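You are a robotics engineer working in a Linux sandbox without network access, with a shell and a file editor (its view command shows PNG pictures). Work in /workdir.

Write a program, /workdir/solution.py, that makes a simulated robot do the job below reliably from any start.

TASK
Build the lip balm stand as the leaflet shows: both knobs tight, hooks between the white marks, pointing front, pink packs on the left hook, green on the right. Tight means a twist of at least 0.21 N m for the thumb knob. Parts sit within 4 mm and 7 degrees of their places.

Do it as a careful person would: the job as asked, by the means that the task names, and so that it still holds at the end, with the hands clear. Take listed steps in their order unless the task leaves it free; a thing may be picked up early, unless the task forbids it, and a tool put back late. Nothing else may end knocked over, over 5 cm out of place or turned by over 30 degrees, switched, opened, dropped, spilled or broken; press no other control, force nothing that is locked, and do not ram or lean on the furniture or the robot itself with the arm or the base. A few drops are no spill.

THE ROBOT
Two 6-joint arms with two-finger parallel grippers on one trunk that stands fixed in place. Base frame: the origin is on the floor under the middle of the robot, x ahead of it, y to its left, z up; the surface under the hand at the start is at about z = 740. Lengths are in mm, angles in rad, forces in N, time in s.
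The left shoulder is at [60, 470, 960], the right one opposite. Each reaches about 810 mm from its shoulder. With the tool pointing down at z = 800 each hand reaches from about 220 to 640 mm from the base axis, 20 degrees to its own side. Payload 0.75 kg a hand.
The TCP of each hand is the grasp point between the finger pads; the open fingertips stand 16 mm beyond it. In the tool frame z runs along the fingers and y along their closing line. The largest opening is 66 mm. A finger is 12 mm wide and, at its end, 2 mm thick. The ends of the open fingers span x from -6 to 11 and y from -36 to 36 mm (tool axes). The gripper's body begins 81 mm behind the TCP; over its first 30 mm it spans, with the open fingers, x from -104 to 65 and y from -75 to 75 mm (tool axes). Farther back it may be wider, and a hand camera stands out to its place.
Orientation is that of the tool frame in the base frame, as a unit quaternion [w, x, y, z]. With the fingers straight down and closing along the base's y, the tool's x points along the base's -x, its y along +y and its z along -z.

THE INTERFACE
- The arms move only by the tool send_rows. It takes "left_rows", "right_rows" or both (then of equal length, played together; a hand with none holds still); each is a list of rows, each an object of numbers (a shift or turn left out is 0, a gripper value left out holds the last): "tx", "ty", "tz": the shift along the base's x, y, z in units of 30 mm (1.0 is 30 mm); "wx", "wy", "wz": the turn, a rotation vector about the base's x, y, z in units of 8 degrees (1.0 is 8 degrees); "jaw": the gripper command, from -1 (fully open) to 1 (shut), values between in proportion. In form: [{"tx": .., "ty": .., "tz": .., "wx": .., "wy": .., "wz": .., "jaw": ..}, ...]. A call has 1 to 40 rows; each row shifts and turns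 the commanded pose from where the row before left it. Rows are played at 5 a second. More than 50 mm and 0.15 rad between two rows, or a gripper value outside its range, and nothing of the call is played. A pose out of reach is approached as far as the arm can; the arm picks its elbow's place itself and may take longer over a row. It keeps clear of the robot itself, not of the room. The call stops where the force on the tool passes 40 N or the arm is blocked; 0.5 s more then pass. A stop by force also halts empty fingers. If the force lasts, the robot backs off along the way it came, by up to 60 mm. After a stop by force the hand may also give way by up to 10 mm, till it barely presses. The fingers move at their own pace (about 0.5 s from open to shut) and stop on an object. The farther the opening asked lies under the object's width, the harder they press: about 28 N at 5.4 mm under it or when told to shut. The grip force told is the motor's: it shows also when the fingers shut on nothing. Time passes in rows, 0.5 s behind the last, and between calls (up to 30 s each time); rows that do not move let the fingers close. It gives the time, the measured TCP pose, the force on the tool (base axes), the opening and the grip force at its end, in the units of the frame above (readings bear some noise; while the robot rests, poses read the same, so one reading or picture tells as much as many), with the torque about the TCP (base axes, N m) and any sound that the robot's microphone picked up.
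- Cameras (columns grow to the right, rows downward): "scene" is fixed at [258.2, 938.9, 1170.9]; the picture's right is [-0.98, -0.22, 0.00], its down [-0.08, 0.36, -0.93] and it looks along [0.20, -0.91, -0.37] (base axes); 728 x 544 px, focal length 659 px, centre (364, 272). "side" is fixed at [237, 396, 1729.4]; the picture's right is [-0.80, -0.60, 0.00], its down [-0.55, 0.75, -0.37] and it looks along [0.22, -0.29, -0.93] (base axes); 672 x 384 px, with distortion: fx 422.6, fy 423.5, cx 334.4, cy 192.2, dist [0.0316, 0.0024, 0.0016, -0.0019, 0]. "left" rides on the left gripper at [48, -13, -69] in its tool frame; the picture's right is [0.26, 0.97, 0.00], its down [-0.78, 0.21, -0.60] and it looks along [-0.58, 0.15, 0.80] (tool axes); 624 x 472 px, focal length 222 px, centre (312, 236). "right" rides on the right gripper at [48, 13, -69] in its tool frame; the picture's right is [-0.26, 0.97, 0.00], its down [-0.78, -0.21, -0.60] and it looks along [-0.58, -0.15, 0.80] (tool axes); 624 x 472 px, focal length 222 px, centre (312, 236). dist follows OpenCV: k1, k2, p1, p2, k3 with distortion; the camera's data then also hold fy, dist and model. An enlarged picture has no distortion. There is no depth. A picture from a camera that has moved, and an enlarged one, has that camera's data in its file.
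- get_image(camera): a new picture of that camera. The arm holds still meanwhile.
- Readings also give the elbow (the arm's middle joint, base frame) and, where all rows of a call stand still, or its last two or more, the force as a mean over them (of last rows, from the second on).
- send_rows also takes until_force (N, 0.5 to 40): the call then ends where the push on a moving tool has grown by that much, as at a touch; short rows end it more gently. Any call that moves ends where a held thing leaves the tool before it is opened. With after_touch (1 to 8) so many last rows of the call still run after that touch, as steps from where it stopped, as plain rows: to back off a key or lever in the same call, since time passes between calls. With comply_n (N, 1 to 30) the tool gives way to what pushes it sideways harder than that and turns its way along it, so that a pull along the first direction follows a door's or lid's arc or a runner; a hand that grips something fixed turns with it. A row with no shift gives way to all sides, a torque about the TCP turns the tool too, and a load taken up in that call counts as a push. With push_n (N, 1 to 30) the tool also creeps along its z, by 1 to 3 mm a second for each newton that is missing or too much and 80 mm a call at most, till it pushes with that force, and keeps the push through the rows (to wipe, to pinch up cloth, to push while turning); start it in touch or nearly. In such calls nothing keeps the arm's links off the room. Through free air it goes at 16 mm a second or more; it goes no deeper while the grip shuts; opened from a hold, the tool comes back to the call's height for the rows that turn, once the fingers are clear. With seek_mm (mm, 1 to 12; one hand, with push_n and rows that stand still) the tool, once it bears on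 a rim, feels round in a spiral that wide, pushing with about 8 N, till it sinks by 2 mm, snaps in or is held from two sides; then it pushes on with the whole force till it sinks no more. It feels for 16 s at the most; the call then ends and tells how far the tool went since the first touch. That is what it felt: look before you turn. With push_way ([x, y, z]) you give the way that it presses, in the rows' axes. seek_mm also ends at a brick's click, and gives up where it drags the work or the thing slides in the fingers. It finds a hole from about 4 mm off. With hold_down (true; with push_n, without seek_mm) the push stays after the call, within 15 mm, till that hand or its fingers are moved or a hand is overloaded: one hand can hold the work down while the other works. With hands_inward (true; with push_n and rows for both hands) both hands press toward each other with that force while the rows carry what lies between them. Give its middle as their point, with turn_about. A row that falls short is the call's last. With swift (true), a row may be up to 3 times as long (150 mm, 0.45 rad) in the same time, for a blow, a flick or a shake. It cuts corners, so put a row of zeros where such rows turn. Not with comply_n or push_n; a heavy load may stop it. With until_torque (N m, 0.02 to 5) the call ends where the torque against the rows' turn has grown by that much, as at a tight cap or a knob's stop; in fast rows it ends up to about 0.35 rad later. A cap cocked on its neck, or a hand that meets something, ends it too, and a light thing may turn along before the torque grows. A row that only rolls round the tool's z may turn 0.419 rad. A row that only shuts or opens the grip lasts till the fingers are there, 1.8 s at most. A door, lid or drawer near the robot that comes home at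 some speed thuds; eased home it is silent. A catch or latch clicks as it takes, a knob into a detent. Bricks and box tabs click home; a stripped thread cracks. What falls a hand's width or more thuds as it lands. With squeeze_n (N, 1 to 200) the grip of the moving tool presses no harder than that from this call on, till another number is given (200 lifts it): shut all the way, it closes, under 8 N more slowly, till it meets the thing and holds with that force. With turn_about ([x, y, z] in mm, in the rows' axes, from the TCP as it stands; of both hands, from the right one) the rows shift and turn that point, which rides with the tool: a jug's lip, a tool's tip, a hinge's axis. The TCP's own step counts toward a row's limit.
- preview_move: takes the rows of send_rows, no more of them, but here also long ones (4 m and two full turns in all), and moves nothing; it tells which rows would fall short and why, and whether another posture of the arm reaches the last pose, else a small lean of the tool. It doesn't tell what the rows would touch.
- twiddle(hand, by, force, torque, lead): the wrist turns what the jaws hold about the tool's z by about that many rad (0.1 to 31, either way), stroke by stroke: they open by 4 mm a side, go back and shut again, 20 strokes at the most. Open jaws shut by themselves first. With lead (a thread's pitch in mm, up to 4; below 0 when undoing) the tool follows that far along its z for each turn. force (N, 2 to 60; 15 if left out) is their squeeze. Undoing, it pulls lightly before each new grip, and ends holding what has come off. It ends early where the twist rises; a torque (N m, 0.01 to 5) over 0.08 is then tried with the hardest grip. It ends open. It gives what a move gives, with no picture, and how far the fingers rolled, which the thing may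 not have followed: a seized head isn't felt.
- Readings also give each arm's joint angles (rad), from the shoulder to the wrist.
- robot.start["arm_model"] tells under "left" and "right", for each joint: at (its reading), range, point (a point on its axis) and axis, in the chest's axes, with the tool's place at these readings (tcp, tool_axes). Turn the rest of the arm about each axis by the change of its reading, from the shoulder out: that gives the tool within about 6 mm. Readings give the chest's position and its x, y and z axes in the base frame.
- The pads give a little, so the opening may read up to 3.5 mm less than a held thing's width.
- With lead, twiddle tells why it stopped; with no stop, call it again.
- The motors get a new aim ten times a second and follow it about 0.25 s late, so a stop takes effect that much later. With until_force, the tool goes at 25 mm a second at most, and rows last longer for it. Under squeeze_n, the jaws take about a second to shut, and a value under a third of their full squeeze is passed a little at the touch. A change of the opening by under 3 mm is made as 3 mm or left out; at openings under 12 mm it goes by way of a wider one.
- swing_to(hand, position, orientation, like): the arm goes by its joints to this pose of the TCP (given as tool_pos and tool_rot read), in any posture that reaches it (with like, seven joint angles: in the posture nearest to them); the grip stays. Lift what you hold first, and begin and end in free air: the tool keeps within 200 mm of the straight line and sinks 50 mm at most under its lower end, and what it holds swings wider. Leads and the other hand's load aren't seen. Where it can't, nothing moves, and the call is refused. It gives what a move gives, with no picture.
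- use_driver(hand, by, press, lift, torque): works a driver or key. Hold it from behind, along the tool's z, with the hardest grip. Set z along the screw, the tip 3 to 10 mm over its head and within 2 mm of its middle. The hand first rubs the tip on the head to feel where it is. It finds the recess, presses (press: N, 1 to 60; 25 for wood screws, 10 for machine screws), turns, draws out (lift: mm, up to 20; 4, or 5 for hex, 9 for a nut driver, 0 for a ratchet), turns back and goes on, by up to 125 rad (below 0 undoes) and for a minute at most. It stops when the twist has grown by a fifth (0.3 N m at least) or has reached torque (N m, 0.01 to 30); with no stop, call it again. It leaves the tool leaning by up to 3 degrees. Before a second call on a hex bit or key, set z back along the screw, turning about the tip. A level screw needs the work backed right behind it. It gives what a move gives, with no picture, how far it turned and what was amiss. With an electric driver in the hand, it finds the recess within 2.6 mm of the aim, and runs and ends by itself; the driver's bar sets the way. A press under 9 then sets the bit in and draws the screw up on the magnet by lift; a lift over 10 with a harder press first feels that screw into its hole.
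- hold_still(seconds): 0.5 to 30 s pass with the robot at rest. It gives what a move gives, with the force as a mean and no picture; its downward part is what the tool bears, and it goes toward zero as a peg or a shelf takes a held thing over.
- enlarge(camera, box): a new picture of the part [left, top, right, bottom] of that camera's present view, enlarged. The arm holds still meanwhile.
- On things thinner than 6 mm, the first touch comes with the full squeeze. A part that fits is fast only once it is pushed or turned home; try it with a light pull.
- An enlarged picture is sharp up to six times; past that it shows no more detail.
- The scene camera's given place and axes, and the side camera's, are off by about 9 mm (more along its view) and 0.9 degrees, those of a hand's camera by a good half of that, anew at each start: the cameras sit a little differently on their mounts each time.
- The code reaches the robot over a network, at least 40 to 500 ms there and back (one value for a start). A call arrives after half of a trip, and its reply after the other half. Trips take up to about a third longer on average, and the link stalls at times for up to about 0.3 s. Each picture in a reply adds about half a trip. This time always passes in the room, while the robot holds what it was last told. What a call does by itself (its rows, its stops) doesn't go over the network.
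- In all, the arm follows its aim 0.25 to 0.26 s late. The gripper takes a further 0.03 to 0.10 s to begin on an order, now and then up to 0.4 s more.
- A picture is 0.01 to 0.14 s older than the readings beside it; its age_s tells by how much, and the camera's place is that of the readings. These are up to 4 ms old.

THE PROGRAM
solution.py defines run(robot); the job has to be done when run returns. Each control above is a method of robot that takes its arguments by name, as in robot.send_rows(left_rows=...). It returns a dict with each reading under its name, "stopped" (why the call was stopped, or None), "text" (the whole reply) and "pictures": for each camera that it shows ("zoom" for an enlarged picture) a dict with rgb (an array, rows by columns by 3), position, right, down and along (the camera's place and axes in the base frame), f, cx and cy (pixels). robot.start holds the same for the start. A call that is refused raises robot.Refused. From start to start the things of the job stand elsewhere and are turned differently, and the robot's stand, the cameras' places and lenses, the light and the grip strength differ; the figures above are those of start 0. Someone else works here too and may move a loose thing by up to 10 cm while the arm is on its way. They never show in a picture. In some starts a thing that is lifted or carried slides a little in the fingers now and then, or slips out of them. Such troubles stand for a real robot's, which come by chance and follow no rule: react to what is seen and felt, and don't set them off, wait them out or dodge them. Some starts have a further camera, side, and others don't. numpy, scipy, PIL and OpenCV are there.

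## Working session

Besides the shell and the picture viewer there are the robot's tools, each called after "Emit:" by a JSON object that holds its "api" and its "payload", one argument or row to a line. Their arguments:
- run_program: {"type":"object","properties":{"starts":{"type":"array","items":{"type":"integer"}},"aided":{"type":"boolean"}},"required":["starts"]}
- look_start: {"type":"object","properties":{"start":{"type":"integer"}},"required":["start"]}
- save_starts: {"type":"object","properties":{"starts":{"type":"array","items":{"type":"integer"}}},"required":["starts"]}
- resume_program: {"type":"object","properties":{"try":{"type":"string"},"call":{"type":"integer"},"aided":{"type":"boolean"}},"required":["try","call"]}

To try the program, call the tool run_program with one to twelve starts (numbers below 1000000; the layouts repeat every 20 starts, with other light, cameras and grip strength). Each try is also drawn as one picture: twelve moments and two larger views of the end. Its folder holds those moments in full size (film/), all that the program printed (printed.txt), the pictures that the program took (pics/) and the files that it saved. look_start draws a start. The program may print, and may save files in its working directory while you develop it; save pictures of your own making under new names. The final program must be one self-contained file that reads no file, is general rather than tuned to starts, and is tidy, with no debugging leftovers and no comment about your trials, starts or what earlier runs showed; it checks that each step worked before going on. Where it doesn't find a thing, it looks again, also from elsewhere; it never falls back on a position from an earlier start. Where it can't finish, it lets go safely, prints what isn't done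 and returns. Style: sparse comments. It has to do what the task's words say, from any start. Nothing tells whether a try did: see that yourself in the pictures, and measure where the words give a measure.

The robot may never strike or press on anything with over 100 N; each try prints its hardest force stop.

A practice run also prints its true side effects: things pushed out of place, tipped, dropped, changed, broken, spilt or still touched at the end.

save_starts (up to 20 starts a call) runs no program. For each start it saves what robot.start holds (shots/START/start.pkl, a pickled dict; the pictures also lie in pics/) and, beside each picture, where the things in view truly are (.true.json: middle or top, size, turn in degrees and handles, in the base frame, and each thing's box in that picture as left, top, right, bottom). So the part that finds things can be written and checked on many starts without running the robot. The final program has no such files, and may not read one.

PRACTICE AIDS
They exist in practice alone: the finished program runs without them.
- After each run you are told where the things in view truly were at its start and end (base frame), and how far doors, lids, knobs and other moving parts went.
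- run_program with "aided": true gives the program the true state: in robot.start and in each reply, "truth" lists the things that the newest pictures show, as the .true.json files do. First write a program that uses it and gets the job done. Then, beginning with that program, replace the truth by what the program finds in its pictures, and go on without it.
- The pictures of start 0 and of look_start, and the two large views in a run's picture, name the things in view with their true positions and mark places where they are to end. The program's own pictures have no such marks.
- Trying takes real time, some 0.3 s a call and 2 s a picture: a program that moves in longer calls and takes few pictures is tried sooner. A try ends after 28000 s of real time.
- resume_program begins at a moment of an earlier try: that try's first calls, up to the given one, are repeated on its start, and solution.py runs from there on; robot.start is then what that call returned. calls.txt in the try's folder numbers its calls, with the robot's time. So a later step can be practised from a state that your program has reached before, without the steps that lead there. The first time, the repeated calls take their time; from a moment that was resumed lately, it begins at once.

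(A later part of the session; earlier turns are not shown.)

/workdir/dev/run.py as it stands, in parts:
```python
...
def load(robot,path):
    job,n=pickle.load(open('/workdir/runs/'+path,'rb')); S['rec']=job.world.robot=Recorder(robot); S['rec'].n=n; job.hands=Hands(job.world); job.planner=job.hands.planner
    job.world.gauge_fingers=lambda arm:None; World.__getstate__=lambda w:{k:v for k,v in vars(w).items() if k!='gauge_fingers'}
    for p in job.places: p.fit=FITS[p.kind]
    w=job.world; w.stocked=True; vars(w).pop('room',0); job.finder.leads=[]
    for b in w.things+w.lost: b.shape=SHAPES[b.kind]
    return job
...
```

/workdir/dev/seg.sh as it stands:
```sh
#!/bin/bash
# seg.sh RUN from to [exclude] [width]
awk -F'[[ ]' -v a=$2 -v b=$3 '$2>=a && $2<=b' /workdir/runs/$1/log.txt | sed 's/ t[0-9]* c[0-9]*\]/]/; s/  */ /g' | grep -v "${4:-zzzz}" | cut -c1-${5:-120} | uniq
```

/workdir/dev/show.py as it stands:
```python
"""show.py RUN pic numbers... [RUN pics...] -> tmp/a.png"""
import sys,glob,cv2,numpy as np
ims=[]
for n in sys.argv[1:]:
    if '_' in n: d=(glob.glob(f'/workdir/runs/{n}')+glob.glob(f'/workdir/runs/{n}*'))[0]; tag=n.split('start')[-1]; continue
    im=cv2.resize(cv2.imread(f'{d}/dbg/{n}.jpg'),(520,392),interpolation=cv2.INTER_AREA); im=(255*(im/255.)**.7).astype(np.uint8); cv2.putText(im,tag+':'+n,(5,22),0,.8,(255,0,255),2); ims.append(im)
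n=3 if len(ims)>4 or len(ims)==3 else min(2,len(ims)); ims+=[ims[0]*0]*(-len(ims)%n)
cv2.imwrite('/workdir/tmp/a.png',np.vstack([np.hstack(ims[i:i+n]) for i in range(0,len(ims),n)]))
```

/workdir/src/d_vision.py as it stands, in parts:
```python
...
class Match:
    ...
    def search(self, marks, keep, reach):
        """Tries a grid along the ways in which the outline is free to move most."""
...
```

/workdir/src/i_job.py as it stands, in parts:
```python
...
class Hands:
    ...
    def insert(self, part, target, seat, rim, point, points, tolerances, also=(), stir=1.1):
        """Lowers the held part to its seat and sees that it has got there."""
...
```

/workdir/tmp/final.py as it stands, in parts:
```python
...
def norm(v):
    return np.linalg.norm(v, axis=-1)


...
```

```bash
cd /workdir
cat > tmp/wide.py <<'E'
import sys,glob,re,collections,numpy as np
rows=collections.defaultdict(list)
for d in sorted(glob.glob('/workdir/runs/'+sys.argv[1]+'*')):
    if d[-2:] in ('21',): continue
    G=collections.OrderedDict()
    for l in open(d+'/log.txt'):
        m=re.search(r'\[(\d+) .*pic(\d+) (\w+) x([\d.]+) (\w+) q([\d.]+) n(\d+) z([\d.]+) d\[(\S+) (\S+) (\S+)',l)
        if m and not(d[-2:]=='28' and int(m[1])>1270): G.setdefault((int(m[2]),m[5]),[]).append((float(m[6]),int(m[7]),float(m[8]),np.linalg.norm([float(m[i]) for i in (9,10,11)]),m[3]))
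    for (p,k),v in G.items(): rows[k].append((d[-2:],p,v))
for k,r in rows.items():
    q=np.array([v[0][0] for _,_,v in r]); z=np.array([v[0][2] for _,_,v in r])
    print(k,len(r),'q pct',np.percentile(q,[2,10,50]).round(2),'z pct',np.percentile(z,[50,90,98]).round(1))
    out=[]
    for s,p,v in r:
        b=max(v,key=lambda e:e[0])
        if len(v)>1 and b[0]>max(.5,v[0][0]+.08) and b[3]>7: out.append(f'{s}:{p}{b[4][0]} {v[0][0]:.2f}>{b[0]:.2f} {b[3]:.0f}mm n{b[1]}')
    print('    ',len(out),'; '.join(out[:26]))
E
python3 tmp/wide.py 032; sed -n '/^class Match/,$p' src/d_vision.py
```

```text
fingera 44 q pct [0.85 0.87 0.92] z pct [1.1 2.3 3. ]
     0 
block 211 q pct [0.18 0.34 0.76] z pct [1.4 3.1 4.2]
     25 28:102r 0.18>0.81 10mm n156; 28:105r 0.09>0.56 26mm n182; 28:106r 0.35>0.67 16mm n228; 28:107r 0.34>0.69 12mm n233; 28:108r 0.33>0.86 25mm n133; 28:109r 0.50>0.69 19mm n145; 28:111r 0.11>0.55 50mm n208; 28:112r 0.30>0.64 23mm n59; 28:114r 0.18>0.86 46mm n226; 28:115r 0.28>0.73 22mm n200; 28:117r 0.21>0.54 38mm n128; 28:119r 0.25>0.88 34mm n169; 28:120r 0.25>0.75 13mm n221; 28:122r 0.34>0.88 12mm n102; 28:123r 0.37>0.90 11mm n241; 28:127r 0.10>0.56 21mm n169; 28:128r 0.23>0.93 23mm n73; 28:129r 0.21>0.76 18mm n108; 28:131r 0.28>0.55 15mm n259; 28:132r 0.47>0.57 12mm n166; 28:133r 0.45>0.69 16mm n109; 28:137r 0.12>0.73 23mm n229; 28:139r 0.21>0.59 10mm n171; 28:145r 0.21>0.74 18mm n186; 28:146r 0.26>0.91 15mm n200
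foot 448 q pct [0.27 0.44 0.79] z pct [1.1 3.2 4.5]
     45 28:70r 0.47>0.66 40mm n251; 28:91r 0.29>0.52 34mm n107; 28:93r 0.17>0.55 35mm n287; 28:95s 0.27>0.62 68mm n216; 28:96r 0.31>0.57 35mm n242; 28:97r 0.27>0.84 38mm n267; 28:149s 0.31>0.80 16mm n199; 28:150r 0.39>0.74 16mm n36; 28:152r 0.26>0.51 35mm n148; 28:153r 0.34>0.85 25mm n83; 28:155s 0.28>0.81 21mm n230; 28:156r 0.35>0.87 23mm n261; 28:158r 0.35>0.83 14mm n239; 28:160r 0.36>0.76 17mm n277; 28:161s 0.34>0.77 24mm n267; 28:162r 0.36>0.76 24mm n247; 28:164r 0.20>0.85 15mm n216; 28:168r 0.46>0.55 22mm n267; 28:171s 0.24>0.87 22mm n46; 28:172r 0.35>0.84 19mm n117; 28:174s 0.36>0.86 18mm n267; 28:175r 0.33>0.85 18mm n210; 28:177r 0.41>0.76 11mm n234; 28:179r 0.31>0.77 23mm n266; 28:181s 0.28>0.79 30mm n116; 28:182r 0.48>0.80 23mm n262
hook 631 q pct [0.53 0.62 0.71] z pct [1.4 2.9 4. ]
     0 
pink 301 q pct [0.56 0.64 0.75] z pct [1.2 2.7 4.2]
     0 
green 310 q pct [0.49 0.61 0.76] z pct [1.2 2.9 4.7]
     0 
rack 18 q pct [0.19 0.34 0.6 ] z pct [1.3 2.4 3.2]
     2 28:122r 0.12>0.94 28mm n15; 28:141r 0.35>0.82 21mm n95
post 1022 q pct [0.41 0.69 0.82] z pct [0.8 2.  3.1]
     31 22:103l 0.42>0.78 10mm n28; 22:104s 0.23>0.75 7mm n107; 28:90r 0.73>0.88 9mm n80; 28:91r 0.36>0.52 16mm n272; 28:92r 0.25>0.61 23mm n194; 28:93r 0.54>0.96 24mm n15; 28:94l 0.67>0.81 10mm n213; 28:96r 0.57>0.74 21mm n90; 28:98r 0.30>0.51 13mm n128; 28:101r 0.56>0.65 17mm n177; 28:150r 0.34>0.74 35mm n104; 28:151l 0.58>0.72 11mm n225; 28:152r 0.23>0.64 29mm n264; 28:153r 0.39>0.67 11mm n207; 28:155s 0.28>0.83 12mm n95; 28:156r 0.22>0.87 14mm n144; 28:157l 0.50>0.74 8mm n211; 28:158r 0.50>0.80 14mm n63; 28:161s 0.75>0.88 8mm n123; 28:168r 0.72>0.93 10mm n162; 28:173r 0.31>0.64 11mm n235; 28:174s 0.45>0.86 13mm n194; 28:175r 0.35>0.79 17mm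 n133; 28:176l 0.48>0.74 12mm n206; 28:186r 0.37>0.91 10mm n139; 28:187r 0.22>0.93 8mm n114
bar 1057 q pct [0.49 0.63 0.78] z pct [0.9 2.2 3.5]
     9 22:239r 0.39>0.67 7mm n83; 28:227l 0.05>0.82 25mm n286; 28:290r 0.33>0.75 16mm n266; 28:291r 0.24>0.85 10mm n193; 28:322l 0.50>0.83 13mm n80; 36:141s 0.28>0.80 15mm n267; 36:180s 0.22>0.78 14mm n268; 37:76r 0.01>0.91 59mm n207; 37:151l 0.45>0.64 9mm n210
knob 678 q pct [0.58 0.68 0.77] z pct [0.8 1.8 3.2]
     0 
class Match:
    """Fits bodies' outlines to pictures. pairs holds (picture, body); cover(body, x) gives what may hide it."""

    def __init__(self, belief, pairs, cover):
        self.belief, self.pairs, self.cover, rows = belief, pairs, cover, []
        for picture, body in pairs:
            (C, Jc), (M, Jm) = picture.camera.state(belief.x), body.state(belief.x)
            rows.append((Jm - lever(M[:3, 3] - C[:3, 3]) @ Jc) * np.repeat([1, 100], 3)[:, None])
        J = np.concatenate(rows)
        spread, ways = np.linalg.eigh(J @ belief.P @ J.T)
        self.basis = belief.P @ J.T @ ways[:, spread > 1e-6] / np.sqrt(spread[spread > 1e-6])
        self.z, self.quality, self.count, self.marks = np.zeros(self.basis.shape[1]), 0.0, 0, []

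    def sample(self, z):
        x = self.belief.x + self.basis @ z
        marks = [Marks(picture, body, self.cover(body, x), x, self.basis) for picture, body in self.pairs]
        return [m for m in marks if len(m.edge)]

    def search(self, marks, keep, reach):
        """Tries a grid along the ways in which the outline is free to move most."""
        across, votes = np.concatenate([m.across for m in marks]), np.concatenate([m.vote for m in marks])
        spread, ways = np.linalg.eigh((across.T * votes) @ across / votes.sum())
        sigmas, ways = np.sqrt(np.maximum(spread[::-1], 1e-12)), ways[:, ::-1][:, :5]
        if sigmas[0] * reach < 4:
            return [self.z], max(2.0, sigmas[0] * reach)
        for radius in (2, 3, 4, 6, 8, 11, 15, 20, 28, 40, 56, 80):
            counts = (reach * sigmas[:5] / (0.9 * radius) + 0.35).astype(int)
            if np.prod(2.0 * counts + 1) <= 30000:
                break
        grid = np.stack(np.meshgrid(*[np.arange(-c, c + 1) for c in counts]), -1).reshape(-1, len(counts))
        grid = grid * 0.9 * radius / sigmas[:5]
        grid = grid[norm(grid) <= reach * 1.07].astype(np.float32)
        score, total = 0, 0
        for m in marks:
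            k = np.searchsorted(np.cumsum(m.vote), np.arange(0, m.vote.sum() - 1e-6, votes.sum() / min(110, 2 * len(votes))))
            maps, shrink = m.picture.edge_maps(m.body.shape.tone, radius)
            at = (m.pixel[k, :, None] + 0.5).astype(np.float32) + (m.flow[k] @ ways).astype(np.float32) @ grid.T
            u, v = (np.clip(at[:, i] / shrink, 0, maps.shape[2 - i] - 1).astype(np.int32) for i in (0, 1))
            way = np.round(np.arctan2(*m.normal[k].T[::-1]) * 8 / np.pi).astype(int) + 8 * (m.polarity[k] < 0)
            value, free = maps[way[:, None] % 16, v, u], m.polarity[k] == 0
            if m.body.shape.tone:
                value[free] = 0.5 * np.maximum(value[free], maps[(way[free, None] + 8) % 16, v[free], u[free]])
            score, total = score + value.sum(0), total + len(k)
        score, found = score / total - 0.004 * norm(grid) ** 2, []
        while len(found) < keep and score.max() > -5:
            found.append(grid[score.argmax()])
            score[norm((grid - found[-1]) * sigmas[:5]) < 2 * radius] = -9
        return [ways @ g for g in found], 1.3 * radius + norm(sigmas[5:])

    def settle(self, z, radius, rounds):
        """Draws the outline to the nearest clear edges, from radius pixels down to a fraction of one."""
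        for left in range(rounds, 0, -1):
            marks = self.sample(z)
            if sum(len(m.edge) for m in marks) < 8:
                return None
            found = [m.picture.crossings(m, int(2 * radius + 4), m.body.shape.tone) for m in marks]
            places, strengths = (np.concatenate(f) for f in zip(*found))
            across, sigma, credit, votes = (np.concatenate([getattr(m, name) for m in marks])
                                            for name in ("across", "sigma", "credit", "vote"))
            step, rows = np.zeros_like(z), np.arange(len(places))
            for width in np.geomspace(max(radius, 0.6), max(0.5, radius / 4) if left > 1 else 0.4, 7):
                off = (places - (across @ step)[:, None]) / np.hypot(1.3 * sigma, width)[:, None]
                likely = strengths * np.exp(-0.5 * off * off)
                pick = likely.argmax(1)
                likely, place, strength = likely[rows, pick], places[rows, pick], strengths[rows, pick]
                w = credit * likely / (likely + 0.12) * np.minimum(1, 0.25 + strength) / (sigma ** 2 + 0.09 * width ** 2)
                information = (across.T * w) @ across + np.eye(len(z))
                step = np.linalg.solve(information, across.T @ (w * place) - z)
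            z, radius = z + step, max(1.0, radius / 3)
        miss = place - across @ step
        hits = np.exp(-0.5 * miss ** 2 / (1.7 * sigma ** 2 + 0.25)) * np.minimum(1, 2.5 * strength)
        cuts = np.cumsum([len(m.edge) for m in marks])[:-1]
        for m, *found in zip(marks, *(np.split(v, cuts) for v in (hits, miss, w))):
            m.hits, m.miss, m.trust = found
            m.pixel = m.pixel + m.flow @ step
        pieces = np.concatenate([m.piece + 100 * k for k, m in enumerate(marks)])
        shares = np.bincount(pieces, votes) + 1e-9
        quality = np.exp(np.average(np.log(np.bincount(pieces, votes * hits) / shares + 0.08), weights=shares)) - 0.08
        return dict(z=z, spread=np.linalg.inv(information), quality=quality, marks=marks, count=len(hits))

    def run(self, keep=4, reach=3.2):
        marks = self.sample(self.z)
        self.count = expected = sum(len(m.edge) for m in marks)
        if expected < 8 or not len(self.z):
            return self
        starts, radius = self.search(marks, keep, reach)
        tries = [t for t in (self.settle(z, radius, 2 if radius < 5 else 3) for z in starts) if t]
        if tries:
            scores = np.array([t["quality"] * min(1, t["count"] / expected / 0.7) ** 0.5 - 0.003 * t["z"] @ t["z"] for t in tries])
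            best, odds = tries[scores.argmax()], np.exp((scores - scores.max()) / 0.025)
            vars(self).update(self.settle(best["z"], 1.5, 1) or best)
            rivals = np.array([t["z"] - best["z"] for t in tries])
            self.spread = self.spread + (rivals.T * odds) @ rivals / odds.sum()
        return self

    def apart(self, other):
        """How far, in mm, this match's outline lies from that of another match in the same picture."""
        m, x = self.marks[0], other.belief.x + other.basis @ other.z
        pixel = m.picture.pixel(apply(inverse(m.picture.camera.state(x)[0]) @ m.body.state(x)[0], m.points))
        return np.percentile(np.abs(((pixel - m.pixel) * m.normal).sum(1)) / m.scale, 95)

    def accept(self):
        sizes, ways = np.linalg.eigh(self.spread)
        basis = self.basis @ ways
        self.belief.x += self.basis @ self.z
        self.belief.P += (basis * (np.minimum(sizes, 1.5) - 1)) @ basis.T
```

```bash
cd /workdir; dev/seg.sh 032_start28 0 101 "settle\|rate\|veto\|grip\|SCAN\|survey" 105 | head -64; grep -n "class Camera" -A32 src/d_vision.py | head -50; grep -n "class Belief" -A75 src/*.py | cut -d- -f3- | head -90
```

```text
[2] pic1 left x2.6 fingera q0.90 n287 z1.5 d[-1.4 -0.5 -4.6 | 0.1 0.1 -0.3]
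[4] pic2 left x2.3 fingera q0.94 n240 z0.6 d[0.1 0.1 -0.4 | 0.1 -0.0 -0.1]
[6] pic3 right x2.6 fingera q0.97 n259 z1.6 d[-2.3 -4.2 2.5 | 0.1 -0.1 -0.2]
[8] pic4 right x2.5 fingera q0.95 n233 z0.9 d[0.2 0.0 0.3 | 0.1 0.0 -0.1]
[9] travel right [ 473. -185. 1008.] err [-0.0 -1.7 -2.1 | -0.1 0.2 0.3]
[15] travel right [ 313. -131. 1059.] err [-1.1 2.7 1.7 | 0.3 -0.2 -0.4]
[26] travel right [ 462. -220. 943.] err [-0.5 0.2 -4.6 | -0.8 0.5 -0.2]
[35] travel right [ 545. -243. 1104.] err [0.8 1.2 3.3 | 0.1 -0.2 0.3]
[48] travel right [ 435. -110. 1027.] err [1.4 -3.2 -1.6 | 0.1 0.3 -0.5]
[51] travel right [ 506. -102. 998.] err [-2.1 0.5 1.7 | 0.2 -0.3 0.5]
[58] FOUND bar [313. 137.6 740. ] 101.9 [-10. 11.6 0. ]
[59] travel right [ 346. -230. 1113.] err [0.5 0.7 1.0 | 0.0 -0.1 -0.0]
[63] travel left [ 411. 201. 1042.] err [0.4 0.5 -1.7 | -0.2 0.2 -0.2]
[66] FOUND block [477.9 -70.1 740. ] -82.2 None
[67] FOUND knob [318.9 327.5 740. ] 58.9 [-5.1 3.5 0.5]
[68] travel left [ 490. 310. 1020.] err [-1.8 -0.8 -0.8 | -0.1 0.0 0.1]
[69] pic56 left x1.5 block q0.78 n76 z2.2 d[-9.4 -1.9 -3.4 | 0.5 -0.2 0.1]
[70] FOUND foot [517.5 209.5 740.2] -179.5 [ 3.4 13.5 0.2]
[71] FOUND knob [315.9 407. 740. ] -153.3 [-4.2 8. 0.5]
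[72] travel right [ 457. -446. 1007.] err [1.7 1.2 3.1 | -0.2 -0.1 0.3]
[73] pic59 right x1.4 block q0.26 n218 z3.6 d[-30.0 -27.1 -4.8 | -0.6 -2.5 -0.6]
[73] pic59 right x1.4 block q0.32 n222 z3.1 d[-29.9 -30.7 -4.6 | 1.5 -0.7 5.2]
[73] pic59 right x1.4 block q0.35 n218 z2.9 d[-32.7 -34.7 1.4 | 1.8 0.1 5.5]
[73] NOTSEEN block pic 59
[73] pic59 right x1.4 foot q0.88 n14 z1.1 d[-6.4 -6.2 -9.3 | -0.5 -1.7 1.1]
[74] travel left [ 456. 96. 1081.] err [0.1 1.5 2.0 | -0.0 0.0 -0.0]
[75] pic60 left x1.6 block q0.75 n181 z0.5 d[-1.1 -0.2 -0.2 | 0.1 -0.1 -0.0]
[75] pic60 left x1.6 foot q0.75 n232 z1.9 d[-0.5 0.7 -0.5 | -0.0 -0.1 0.2]
[76] travel left [ 347. 315. 1016.] err [1.1 -0.4 0.5 | 0.0 -0.2 -0.1]
[77] pic61 left x1.4 block q0.84 n168 z0.9 d[0.8 -0.2 0.0 | -0.0 0.2 0.0]
[77] pic61 left x1.4 foot q0.69 n287 z1.6 d[-0.6 0.3 -0.4 | -0.0 0.0 0.1]
[78] travel left [ 260. 438. 1058.] err [-1.0 -0.6 4.4 | 0.3 -0.4 0.4]
[79] pic62 left x1.5 block q0.89 n77 z1.2 d[1.8 -0.1 -1.5 | 0.0 0.2 0.1]
[79] pic62 left x1.5 foot q0.66 n184 z1.4 d[-0.7 0.0 -0.4 | -0.0 -0.0 0.0]
[81] travel left [ 443. 611. 1048.] err [-1.9 1.4 -2.5 | -0.1 0.3 0.0]
[82] pic64 left x1.5 foot q0.80 n126 z1.1 d[0.8 -1.0 -1.4 | 0.1 0.1 0.0]
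[83] FOUND rack [469. 501.3 740. ] -178.6 None
[84] travel left [535. 139. 946.] err [0.9 -0.1 0.5 | 0.2 0.6 -0.0]
[85] pic66 left x2.5 block q0.69 n298 z1.7 d[2.2 -0.3 -0.3 | 0.1 0.3 0.1]
[86] travel right [ 455. -219. 963.] err [-0.2 -3.0 -1.8 | -0.1 0.4 -0.2]
[87] pic67 right x2.4 block q0.34 n296 z3.7 d[-1.9 -11.9 3.7 | -1.3 -0.5 3.2]
[87] pic67 right x2.4 block q0.34 n297 z2.5 d[-4.6 -10.6 -5.2 | -0.3 1.9 3.8]
[87] pic67 right x2.4 block q0.41 n296 z3.6 d[-5.4 -10.6 -5.4 | 1.0 3.2 4.6]
[87] NOTSEEN block pic 67
[88] pic68 scene x1.9 block q0.82 n278 z2.2 d[-10.0 6.6 -10.8 | -0.3 1.3 0.0]
[89] travel left [558. 320. 908.] err [-1.8 -1.7 0.8 | -0.1 -0.1 -0.2]
[90] pic69 left x1.7 foot q0.86 n283 z1.9 d[-0.3 -1.3 0.2 | 0.1 0.1 -0.0]
[92] travel right [398. 136. 849.] err [-1.4 3.7 1.8 | -0.0 -0.1 0.5]
[93] pic70 right x1.6 foot q0.47 n243 z4.8 d[31.8 -25.3 -14.5 | 0.7 -0.1 2.8]
[93] pic70 right x1.6 foot q0.66 n251 z3.2 d[28.7 -25.0 -12.1 | 2.0 0.3 5.2]
[94] pic71 scene x3.1 foot q0.75 n291 z4.1 d[-19.4 -5.0 17.7 | 0.1 -3.7 -1.5]
[95] pic72 left x5.2 block q0.79 n285 z1.9 d[-0.4 0.5 -0.0 | -0.0 -0.1 -0.0]
[95] pic72 left x5.2 hook q0.78 n217 z1.0 d[0.1 -0.0 1.3 | -1.0 -0.9 0.7]
[95] PROBE hook on block True
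[96] pic73 scene x5.7 block q0.84 n172 z0.7 d[-0.0 -0.0 0.0 | 0.0 -0.0 0.0]
[96] pic73 scene x5.7 hook q0.79 n250 z1.4 d[0.2 0.7 0.1 | 1.0 -0.2 -0.7]
[96] PROBE hook on block True
[97] pic74 scene x3.2 block q0.65 n155 z1.2 d[-0.1 -0.2 -0.4 | -0.0 -0.0 0.0]
[97] pic74 scene x3.2 pink q0.72 n227 z2.4 d[0.1 -0.7 0.8 | -1.0 -1.2 2.8]
[97] PROBE pink on block True
[98] pic75 scene x3.1 block q0.85 n271 z0.4 d[-0.0 -0.0 -0.1 | -0.0 -0.0 0.0]
[98] pic75 scene x3.1 green q0.92 n226 z2.2 d[0.3 -0.3 1.7 | -1.6 -0.9 2.9]
[98] PROBE green on block True
[99] pic76 scene x3.3 block q0.83 n138 z0.3 d[-0.0 -0.0 -0.1 | 0.0 -0.0 0.0]
70:class Camera(Body):
71-    def __init__(self, belief, start, name, arm=None):
72-        super().__init__(belief)
73-        data, self.name = start["pictures"][name], name
74-        pose = frame(rotation(turn_of(np.c_[data["right"], data["down"], data["along"]])), data["position"])
75-        if arm:
76-            self.place(arm, inverse(arm.pose) @ pose, [4.5] * 3 + [0.006] * 3)
77-        else:
78-            self.place(None, pose, [8, 12, 8] + [0.012] * 3)
79-        self.lens = Lens(self, data["f"], np.array([data["cx"], data["cy"]]) - 0.5, np.array(data["rgb"].shape[1::-1]))
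80-
81-
82-# ---------------------------------------------------------------- matching outlines in pictures
83-
84-TONES = {"dark": unit([1, 1, 1]), "red": unit([-2, 1, 1]), "pink": unit([-1, 1.3, -0.3]),
85-         "green": unit([1.3, -1, -0.3]), "wood": unit([-1, 0, 1])}
86-
87-
88-class Lens:
89-    """How a camera maps points to pixels."""
90-
91-    def __init__(self, camera, f, centre, size):
92-        self.camera, self.f, self.centre, self.size = camera, f, centre, size
93-
94-    def pixel(self, points):
95-        return points[..., :2] / np.maximum(points[..., 2:], 1e-3) * self.f + self.centre
96-
97-    def inside(self, points, border=3):
98-        x = self.pixel(points)
99-        return (points[..., 2] > 15) & (x > border).all(-1) & (x < self.size - 1 - border).all(-1)
100-
101-    def ground(self, pixels):
102-        """Where these pixels' rays meet the table."""
src/d_vision.py:5:class Belief:
    """The state of the Kalman filter."""

    def __init__(self):
        self.x, self.P = np.zeros(0), np.zeros((0, 0))

    def grow(self, count):
        n = len(self.x)
        self.x, self.P = np.pad(self.x, (0, count)), np.pad(self.P, (0, count))
        return slice(n, n + count)

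    def reset(self, part, covariance):
        self.x[part] = self.P[part] = self.P[:, part] = 0
        self.P[part, part] = covariance

    def fade(self, part, kept, sigmas):
        self.x[part] *= kept
        self.P[part] *= kept
        self.P[:, part] *= kept
        self.P[part, part] += np.diag(sigmas ** 2 * (1 - kept ** 2))


class Body:
    """A thing or a camera whose pose is known, up to a nudge, in its parent's frame."""

    def __init__(self, belief, kind=None):
        self.belief, self.kind, self.shape = belief, kind, SHAPES.get(kind)
        self.part, self.parent, self.local, self.sigmas, self.pivot = belief.grow(6), None, None, None, None

    def place(self, parent, local, sigmas, pivot=(0, 0, 0)):
        """Sets the pose anew; sigmas are in the parent's axes, about the body's point pivot."""
        self.parent, self.local, self.sigmas, self.pivot = parent, local, np.array(sigmas), pivot
        self.belief.reset(self.part, 0)
        self.loosen(sigmas)

    def loosen(self, sigmas):
        A = lever(-self.local[:3, :3] @ self.pivot)
        self.belief.P[self.part, self.part] += A @ np.diag(np.square(sigmas)) @ A.T

    def tie(self, camera):
        """Makes a place on the table that has been read off a picture share the errors of that camera."""
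        (C, J), P = camera.state(self.belief.x), self.belief.P
        ray = self.local[:3, 3] - C[:3, 3]
        A = lever(ray) @ J
        A[:3], A[3:5] = A[:3] - np.outer(ray / ray[2], A[2]), 0
        P[self.part] += A @ P
        P[:, self.part] += P @ A.T

    def state(self, x):
        """The pose and its derivative by the state."""
        above, J = self.parent.state(x) if self.parent else (np.eye(4), np.zeros((6, len(x))))
        M = above @ nudge(self.local, x[self.part])
        J = lever(M[:3, 3] - above[:3, 3]) @ J
        J[:, self.part] += np.kron(np.eye(2), above[:3, :3])
        return M, J

    @property
    def seat(self):
        return nudge(self.local, self.belief.x[self.part])

    @property
    def pose(self):
        return self.parent.pose @ self.seat if self.parent else self.seat


class Camera(Body):
    def __init__(self, belief, start, name, arm=None):
        super().__init__(belief)
        data, self.name = start["pictures"][name], name
        pose = frame(rotation(turn_of(np.c_[data["right"], data["down"], data["along"]])), data["position"])
        if arm:
            self.place(arm, inverse(arm.pose) @ pose, [4.5] * 3 + [0.006] * 3)
        else:
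            self.place(None, pose, [8, 12, 8] + [0.012] * 3)
        self.lens = Lens(self, data["f"], np.array([data["cx"], data["cy"]]) - 0.5, np.array(data["rgb"].shape[1::-1]))
```

```bash
cd /workdir; export OMP_NUM_THREADS=1; cat > tmp/cal.py <<'E'
import sys,glob; sys.path.insert(0,'/workdir/dev')
from tools import *
def show(w): return '  '.join(f"{a.hand[0]} {(w.belief.x[a.offsets]*1000).round().astype(int)} {w.belief.x[a.base.part][:3].round().astype(int)}" for a in w.arms)
for d in sorted(glob.glob('/workdir/runs/032*')):
    job,n=pickle.load(open(d+'/ck_5.pkl','rb')); print(d[-2:],show(job.world))
for n in (45,56,59,60,67,70,71,90,91,130,190,250):
    s=pickle.load(open(f'/workdir/runs/032_start28/dbg/{n}.pkl','rb')); w=s['world']; a=w.arms[1]
    print(n,(w.belief.x[a.offsets]*1000).round(),(np.sqrt(np.diag(w.belief.P))[a.offsets]*1000).round())
E
python3 tmp/cal.py; python3 dev/show.py 032_start28 59 67 70
```

```text
21 l [-4  7 -8 13 29  9] [1 1 0]  r [-13  -1   1  51  33  41] [ 5 -2  1]
22 l [-12   3  -2  37  42  44] [6 3 1]  r [-12  -1   0  71 -24  27] [-2 -3  1]
24 l [  8   7  -1 -67  25   7] [ 5 -2  1]  r [  0   5  -4  18 -47   9] [-1  1  1]
26 l [  2   2  -9 -12  18  33] [0 0 0]  r [  3   4   8 -15 -20 -16] [-3  2  0]
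28 l [ 15  -1  -6 -68  19 -54] [ 1 -4  0]  r [ 14  20   6 -42 -42 -17] [-4  5  5]
30 l [ -6   3  -1  34 -39  37] [-7  1  1]  r [-12  -1   0  40  27  21] [ 2 -3  0]
31 l [  5   2  -5 -29  -2  50] [-6  2  0]  r [ -6   7 -10  43  29  25] [ 4 -1  0]
32 l [ 13   5  -1 -75 -28  15] [-2 -4  1]  r [  8  11  -5 -19 -33  -9] [-1  2  1]
35 l [  9   4  -5 -83  24 -78] [ 1 -4 -1]  r [ -6  -4 -11  54  30 -39] [11 -1  0]
36 l [ -4  -4  -1  24  -8 -29] [2 1 0]  r [-10  -6  -2  34  16 -23] [ 4 -2  0]
37 l [ -3  -3 -10   9  44  24] [4 1 0]  r [  0   2  -8  -1 -10 -30] [-5  1 -1]
38 l [-12   0  -2  53   0 -18] [1 3 0]  r [-7  1 -4 36  4  8] [ 2 -2  0]
45 [-0.  0. -0.  0.  0.  0.] [ 8.  6.  8. 40. 40. 40.]
56 [-0. -0. -0. 32. 11.  6.] [ 8.  6.  8. 14. 27. 39.]
59 [-0. -0. -0. 32. 11.  6.] [ 8.  6.  8. 14. 27. 39.]
60 [ -0.  -2.  -1.  33.  -2. -26.] [ 8.  5.  8. 12. 22. 28.]
67 [ -1.  -2.  -1.  32.  -3. -23.] [ 8.  5.  8. 12. 22. 28.]
70 [ -1.  -2.  -1.  29.  -9. -19.] [ 8.  5.  8. 12. 22. 28.]
71 [  4.  -4.  -5.  17.  -2. -36.] [ 7.  4.  7.  6. 12. 13.]
90 [ 18.  -1.  -6.  23. -36. -68.] [6. 4. 6. 5. 7. 9.]
91 [ 24.   3. -16.  21. -32. -67.] [6. 4. 6. 5. 5. 8.]
130 [ 27.   9.   8. -17. -25. -29.] [5. 3. 3. 1. 2. 4.]
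190 [ 15.  19.   5. -38. -37. -20.] [5. 2. 2. 1. 1. 3.]
250 [ 16.  20.   7. -40. -42. -15.] [5. 2. 2. 1. 1. 3.]
```

View /workdir/tmp/a.png

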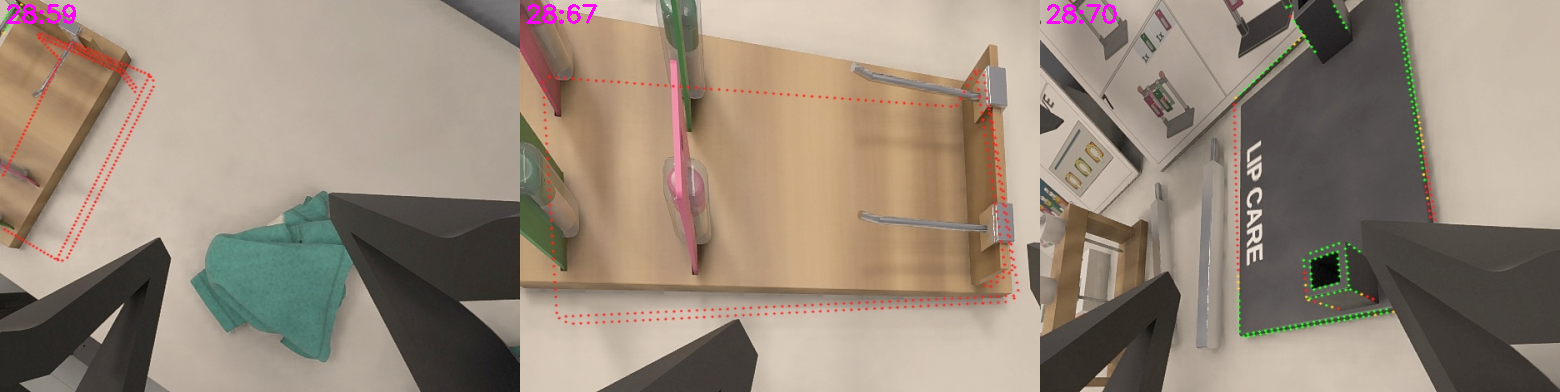

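```bash
cd /workdir; cat > tmp/weak.py <<'E'
import sys,glob,re,collections,numpy as np
for d in sorted(glob.glob('/workdir/runs/'+sys.argv[1]+'*')):
    if d[-2:] in ('21','28'): continue
    G=collections.OrderedDict()
    for l in open(d+'/log.txt'):
        m=re.search(r'\[(\d+) .*pic(\d+) (\w+) x([\d.]+) (\w+) q([\d.]+) n(\d+) z([\d.]+) d\[(\S+) (\S+) (\S+)',l)
        if m: G.setdefault((int(m[2]),m[5]),[]).append((float(m[6]),int(m[7]),m[3]))
    print(d[-2:],len(G),' '.join(f'{p}{v[0][2][0]}:{k}{int(max(v)[0]*100)}/{v[0][1]}' for (p,k),v in G.items() if max(v)[0]<.52)[:330])
E
python3 tmp/weak.py 032; sed -n 1,34p src/a_base.py; sed -n 1,8p src/f_world.py; grep -n "NAMES =\|LARGE\|PACKS =" src/c_parts.py
```

```text
22 429 103l:knob27/180
24 441 42s:block33/63
26 475 36s:foot46/294 43l:rack49/160 90l:bar51/43
30 458 242s:pink50/26
31 428 
32 466 
35 395 
36 483 140r:bar44/105 140r:knob32/65 261s:bar50/61
37 413 73l:bar7/288 74s:bar32/272 75r:bar23/287
38 276 124r:knob5/120
"""Builds the lip balm stand: posts, cross bar, knobs, hooks and packs, in the leaflet's order.

One Kalman filter holds the arms' errors, the cameras' mounts and the parts' poses, and is fed by
matching the parts' edges in the pictures. One hand works while the other one watches.
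Lengths are in mm and angles in rad; a pose is a 4 x 4 matrix in the base frame.
"""
import itertools

import cv2
import numpy as np
from scipy.linalg import block_diag
from scipy.spatial import ConvexHull
from scipy.spatial.transform import Rotation

TABLE = 740.0
X, Y, Z = np.eye(3)
HANDS = ("left", "right")
DEG = np.pi / 180
NAMES = dict(foot="foot", block="parts block", knob="thumb knob", bar="cross bar", rack="pump rack", post="post",
             hook="hook", pink="pink pack", green="green pack")


class Trouble(Exception):
    """A step went wrong and has to be taken up afresh."""


class Missing(Trouble):
    def __init__(self, body, how="isn't where it should be"):
        super().__init__("the %s %s" % (NAMES[body.kind], how))
        self.body = body


# ---------------------------------------------------------------- geometry

from e_arm import *

# ---------------------------------------------------------------- the world and looking at it

BACK, LIFT = shift(0, 0, -45), shift(0, 0, 45)
LYING = np.array([1, 1, 0.05, 0.0004, 0.0004, 0.015])
IN_HAND = np.array([1.5, 0.5, 2.5, 0.025, 0.05, 0.025])
SLIP = np.array([2.5, 0.2, 2.5, 0.008, 0.08, 0.008])
9:PACKS, LARGE = ("pink", "green"), ("foot", "block", "rack")
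```

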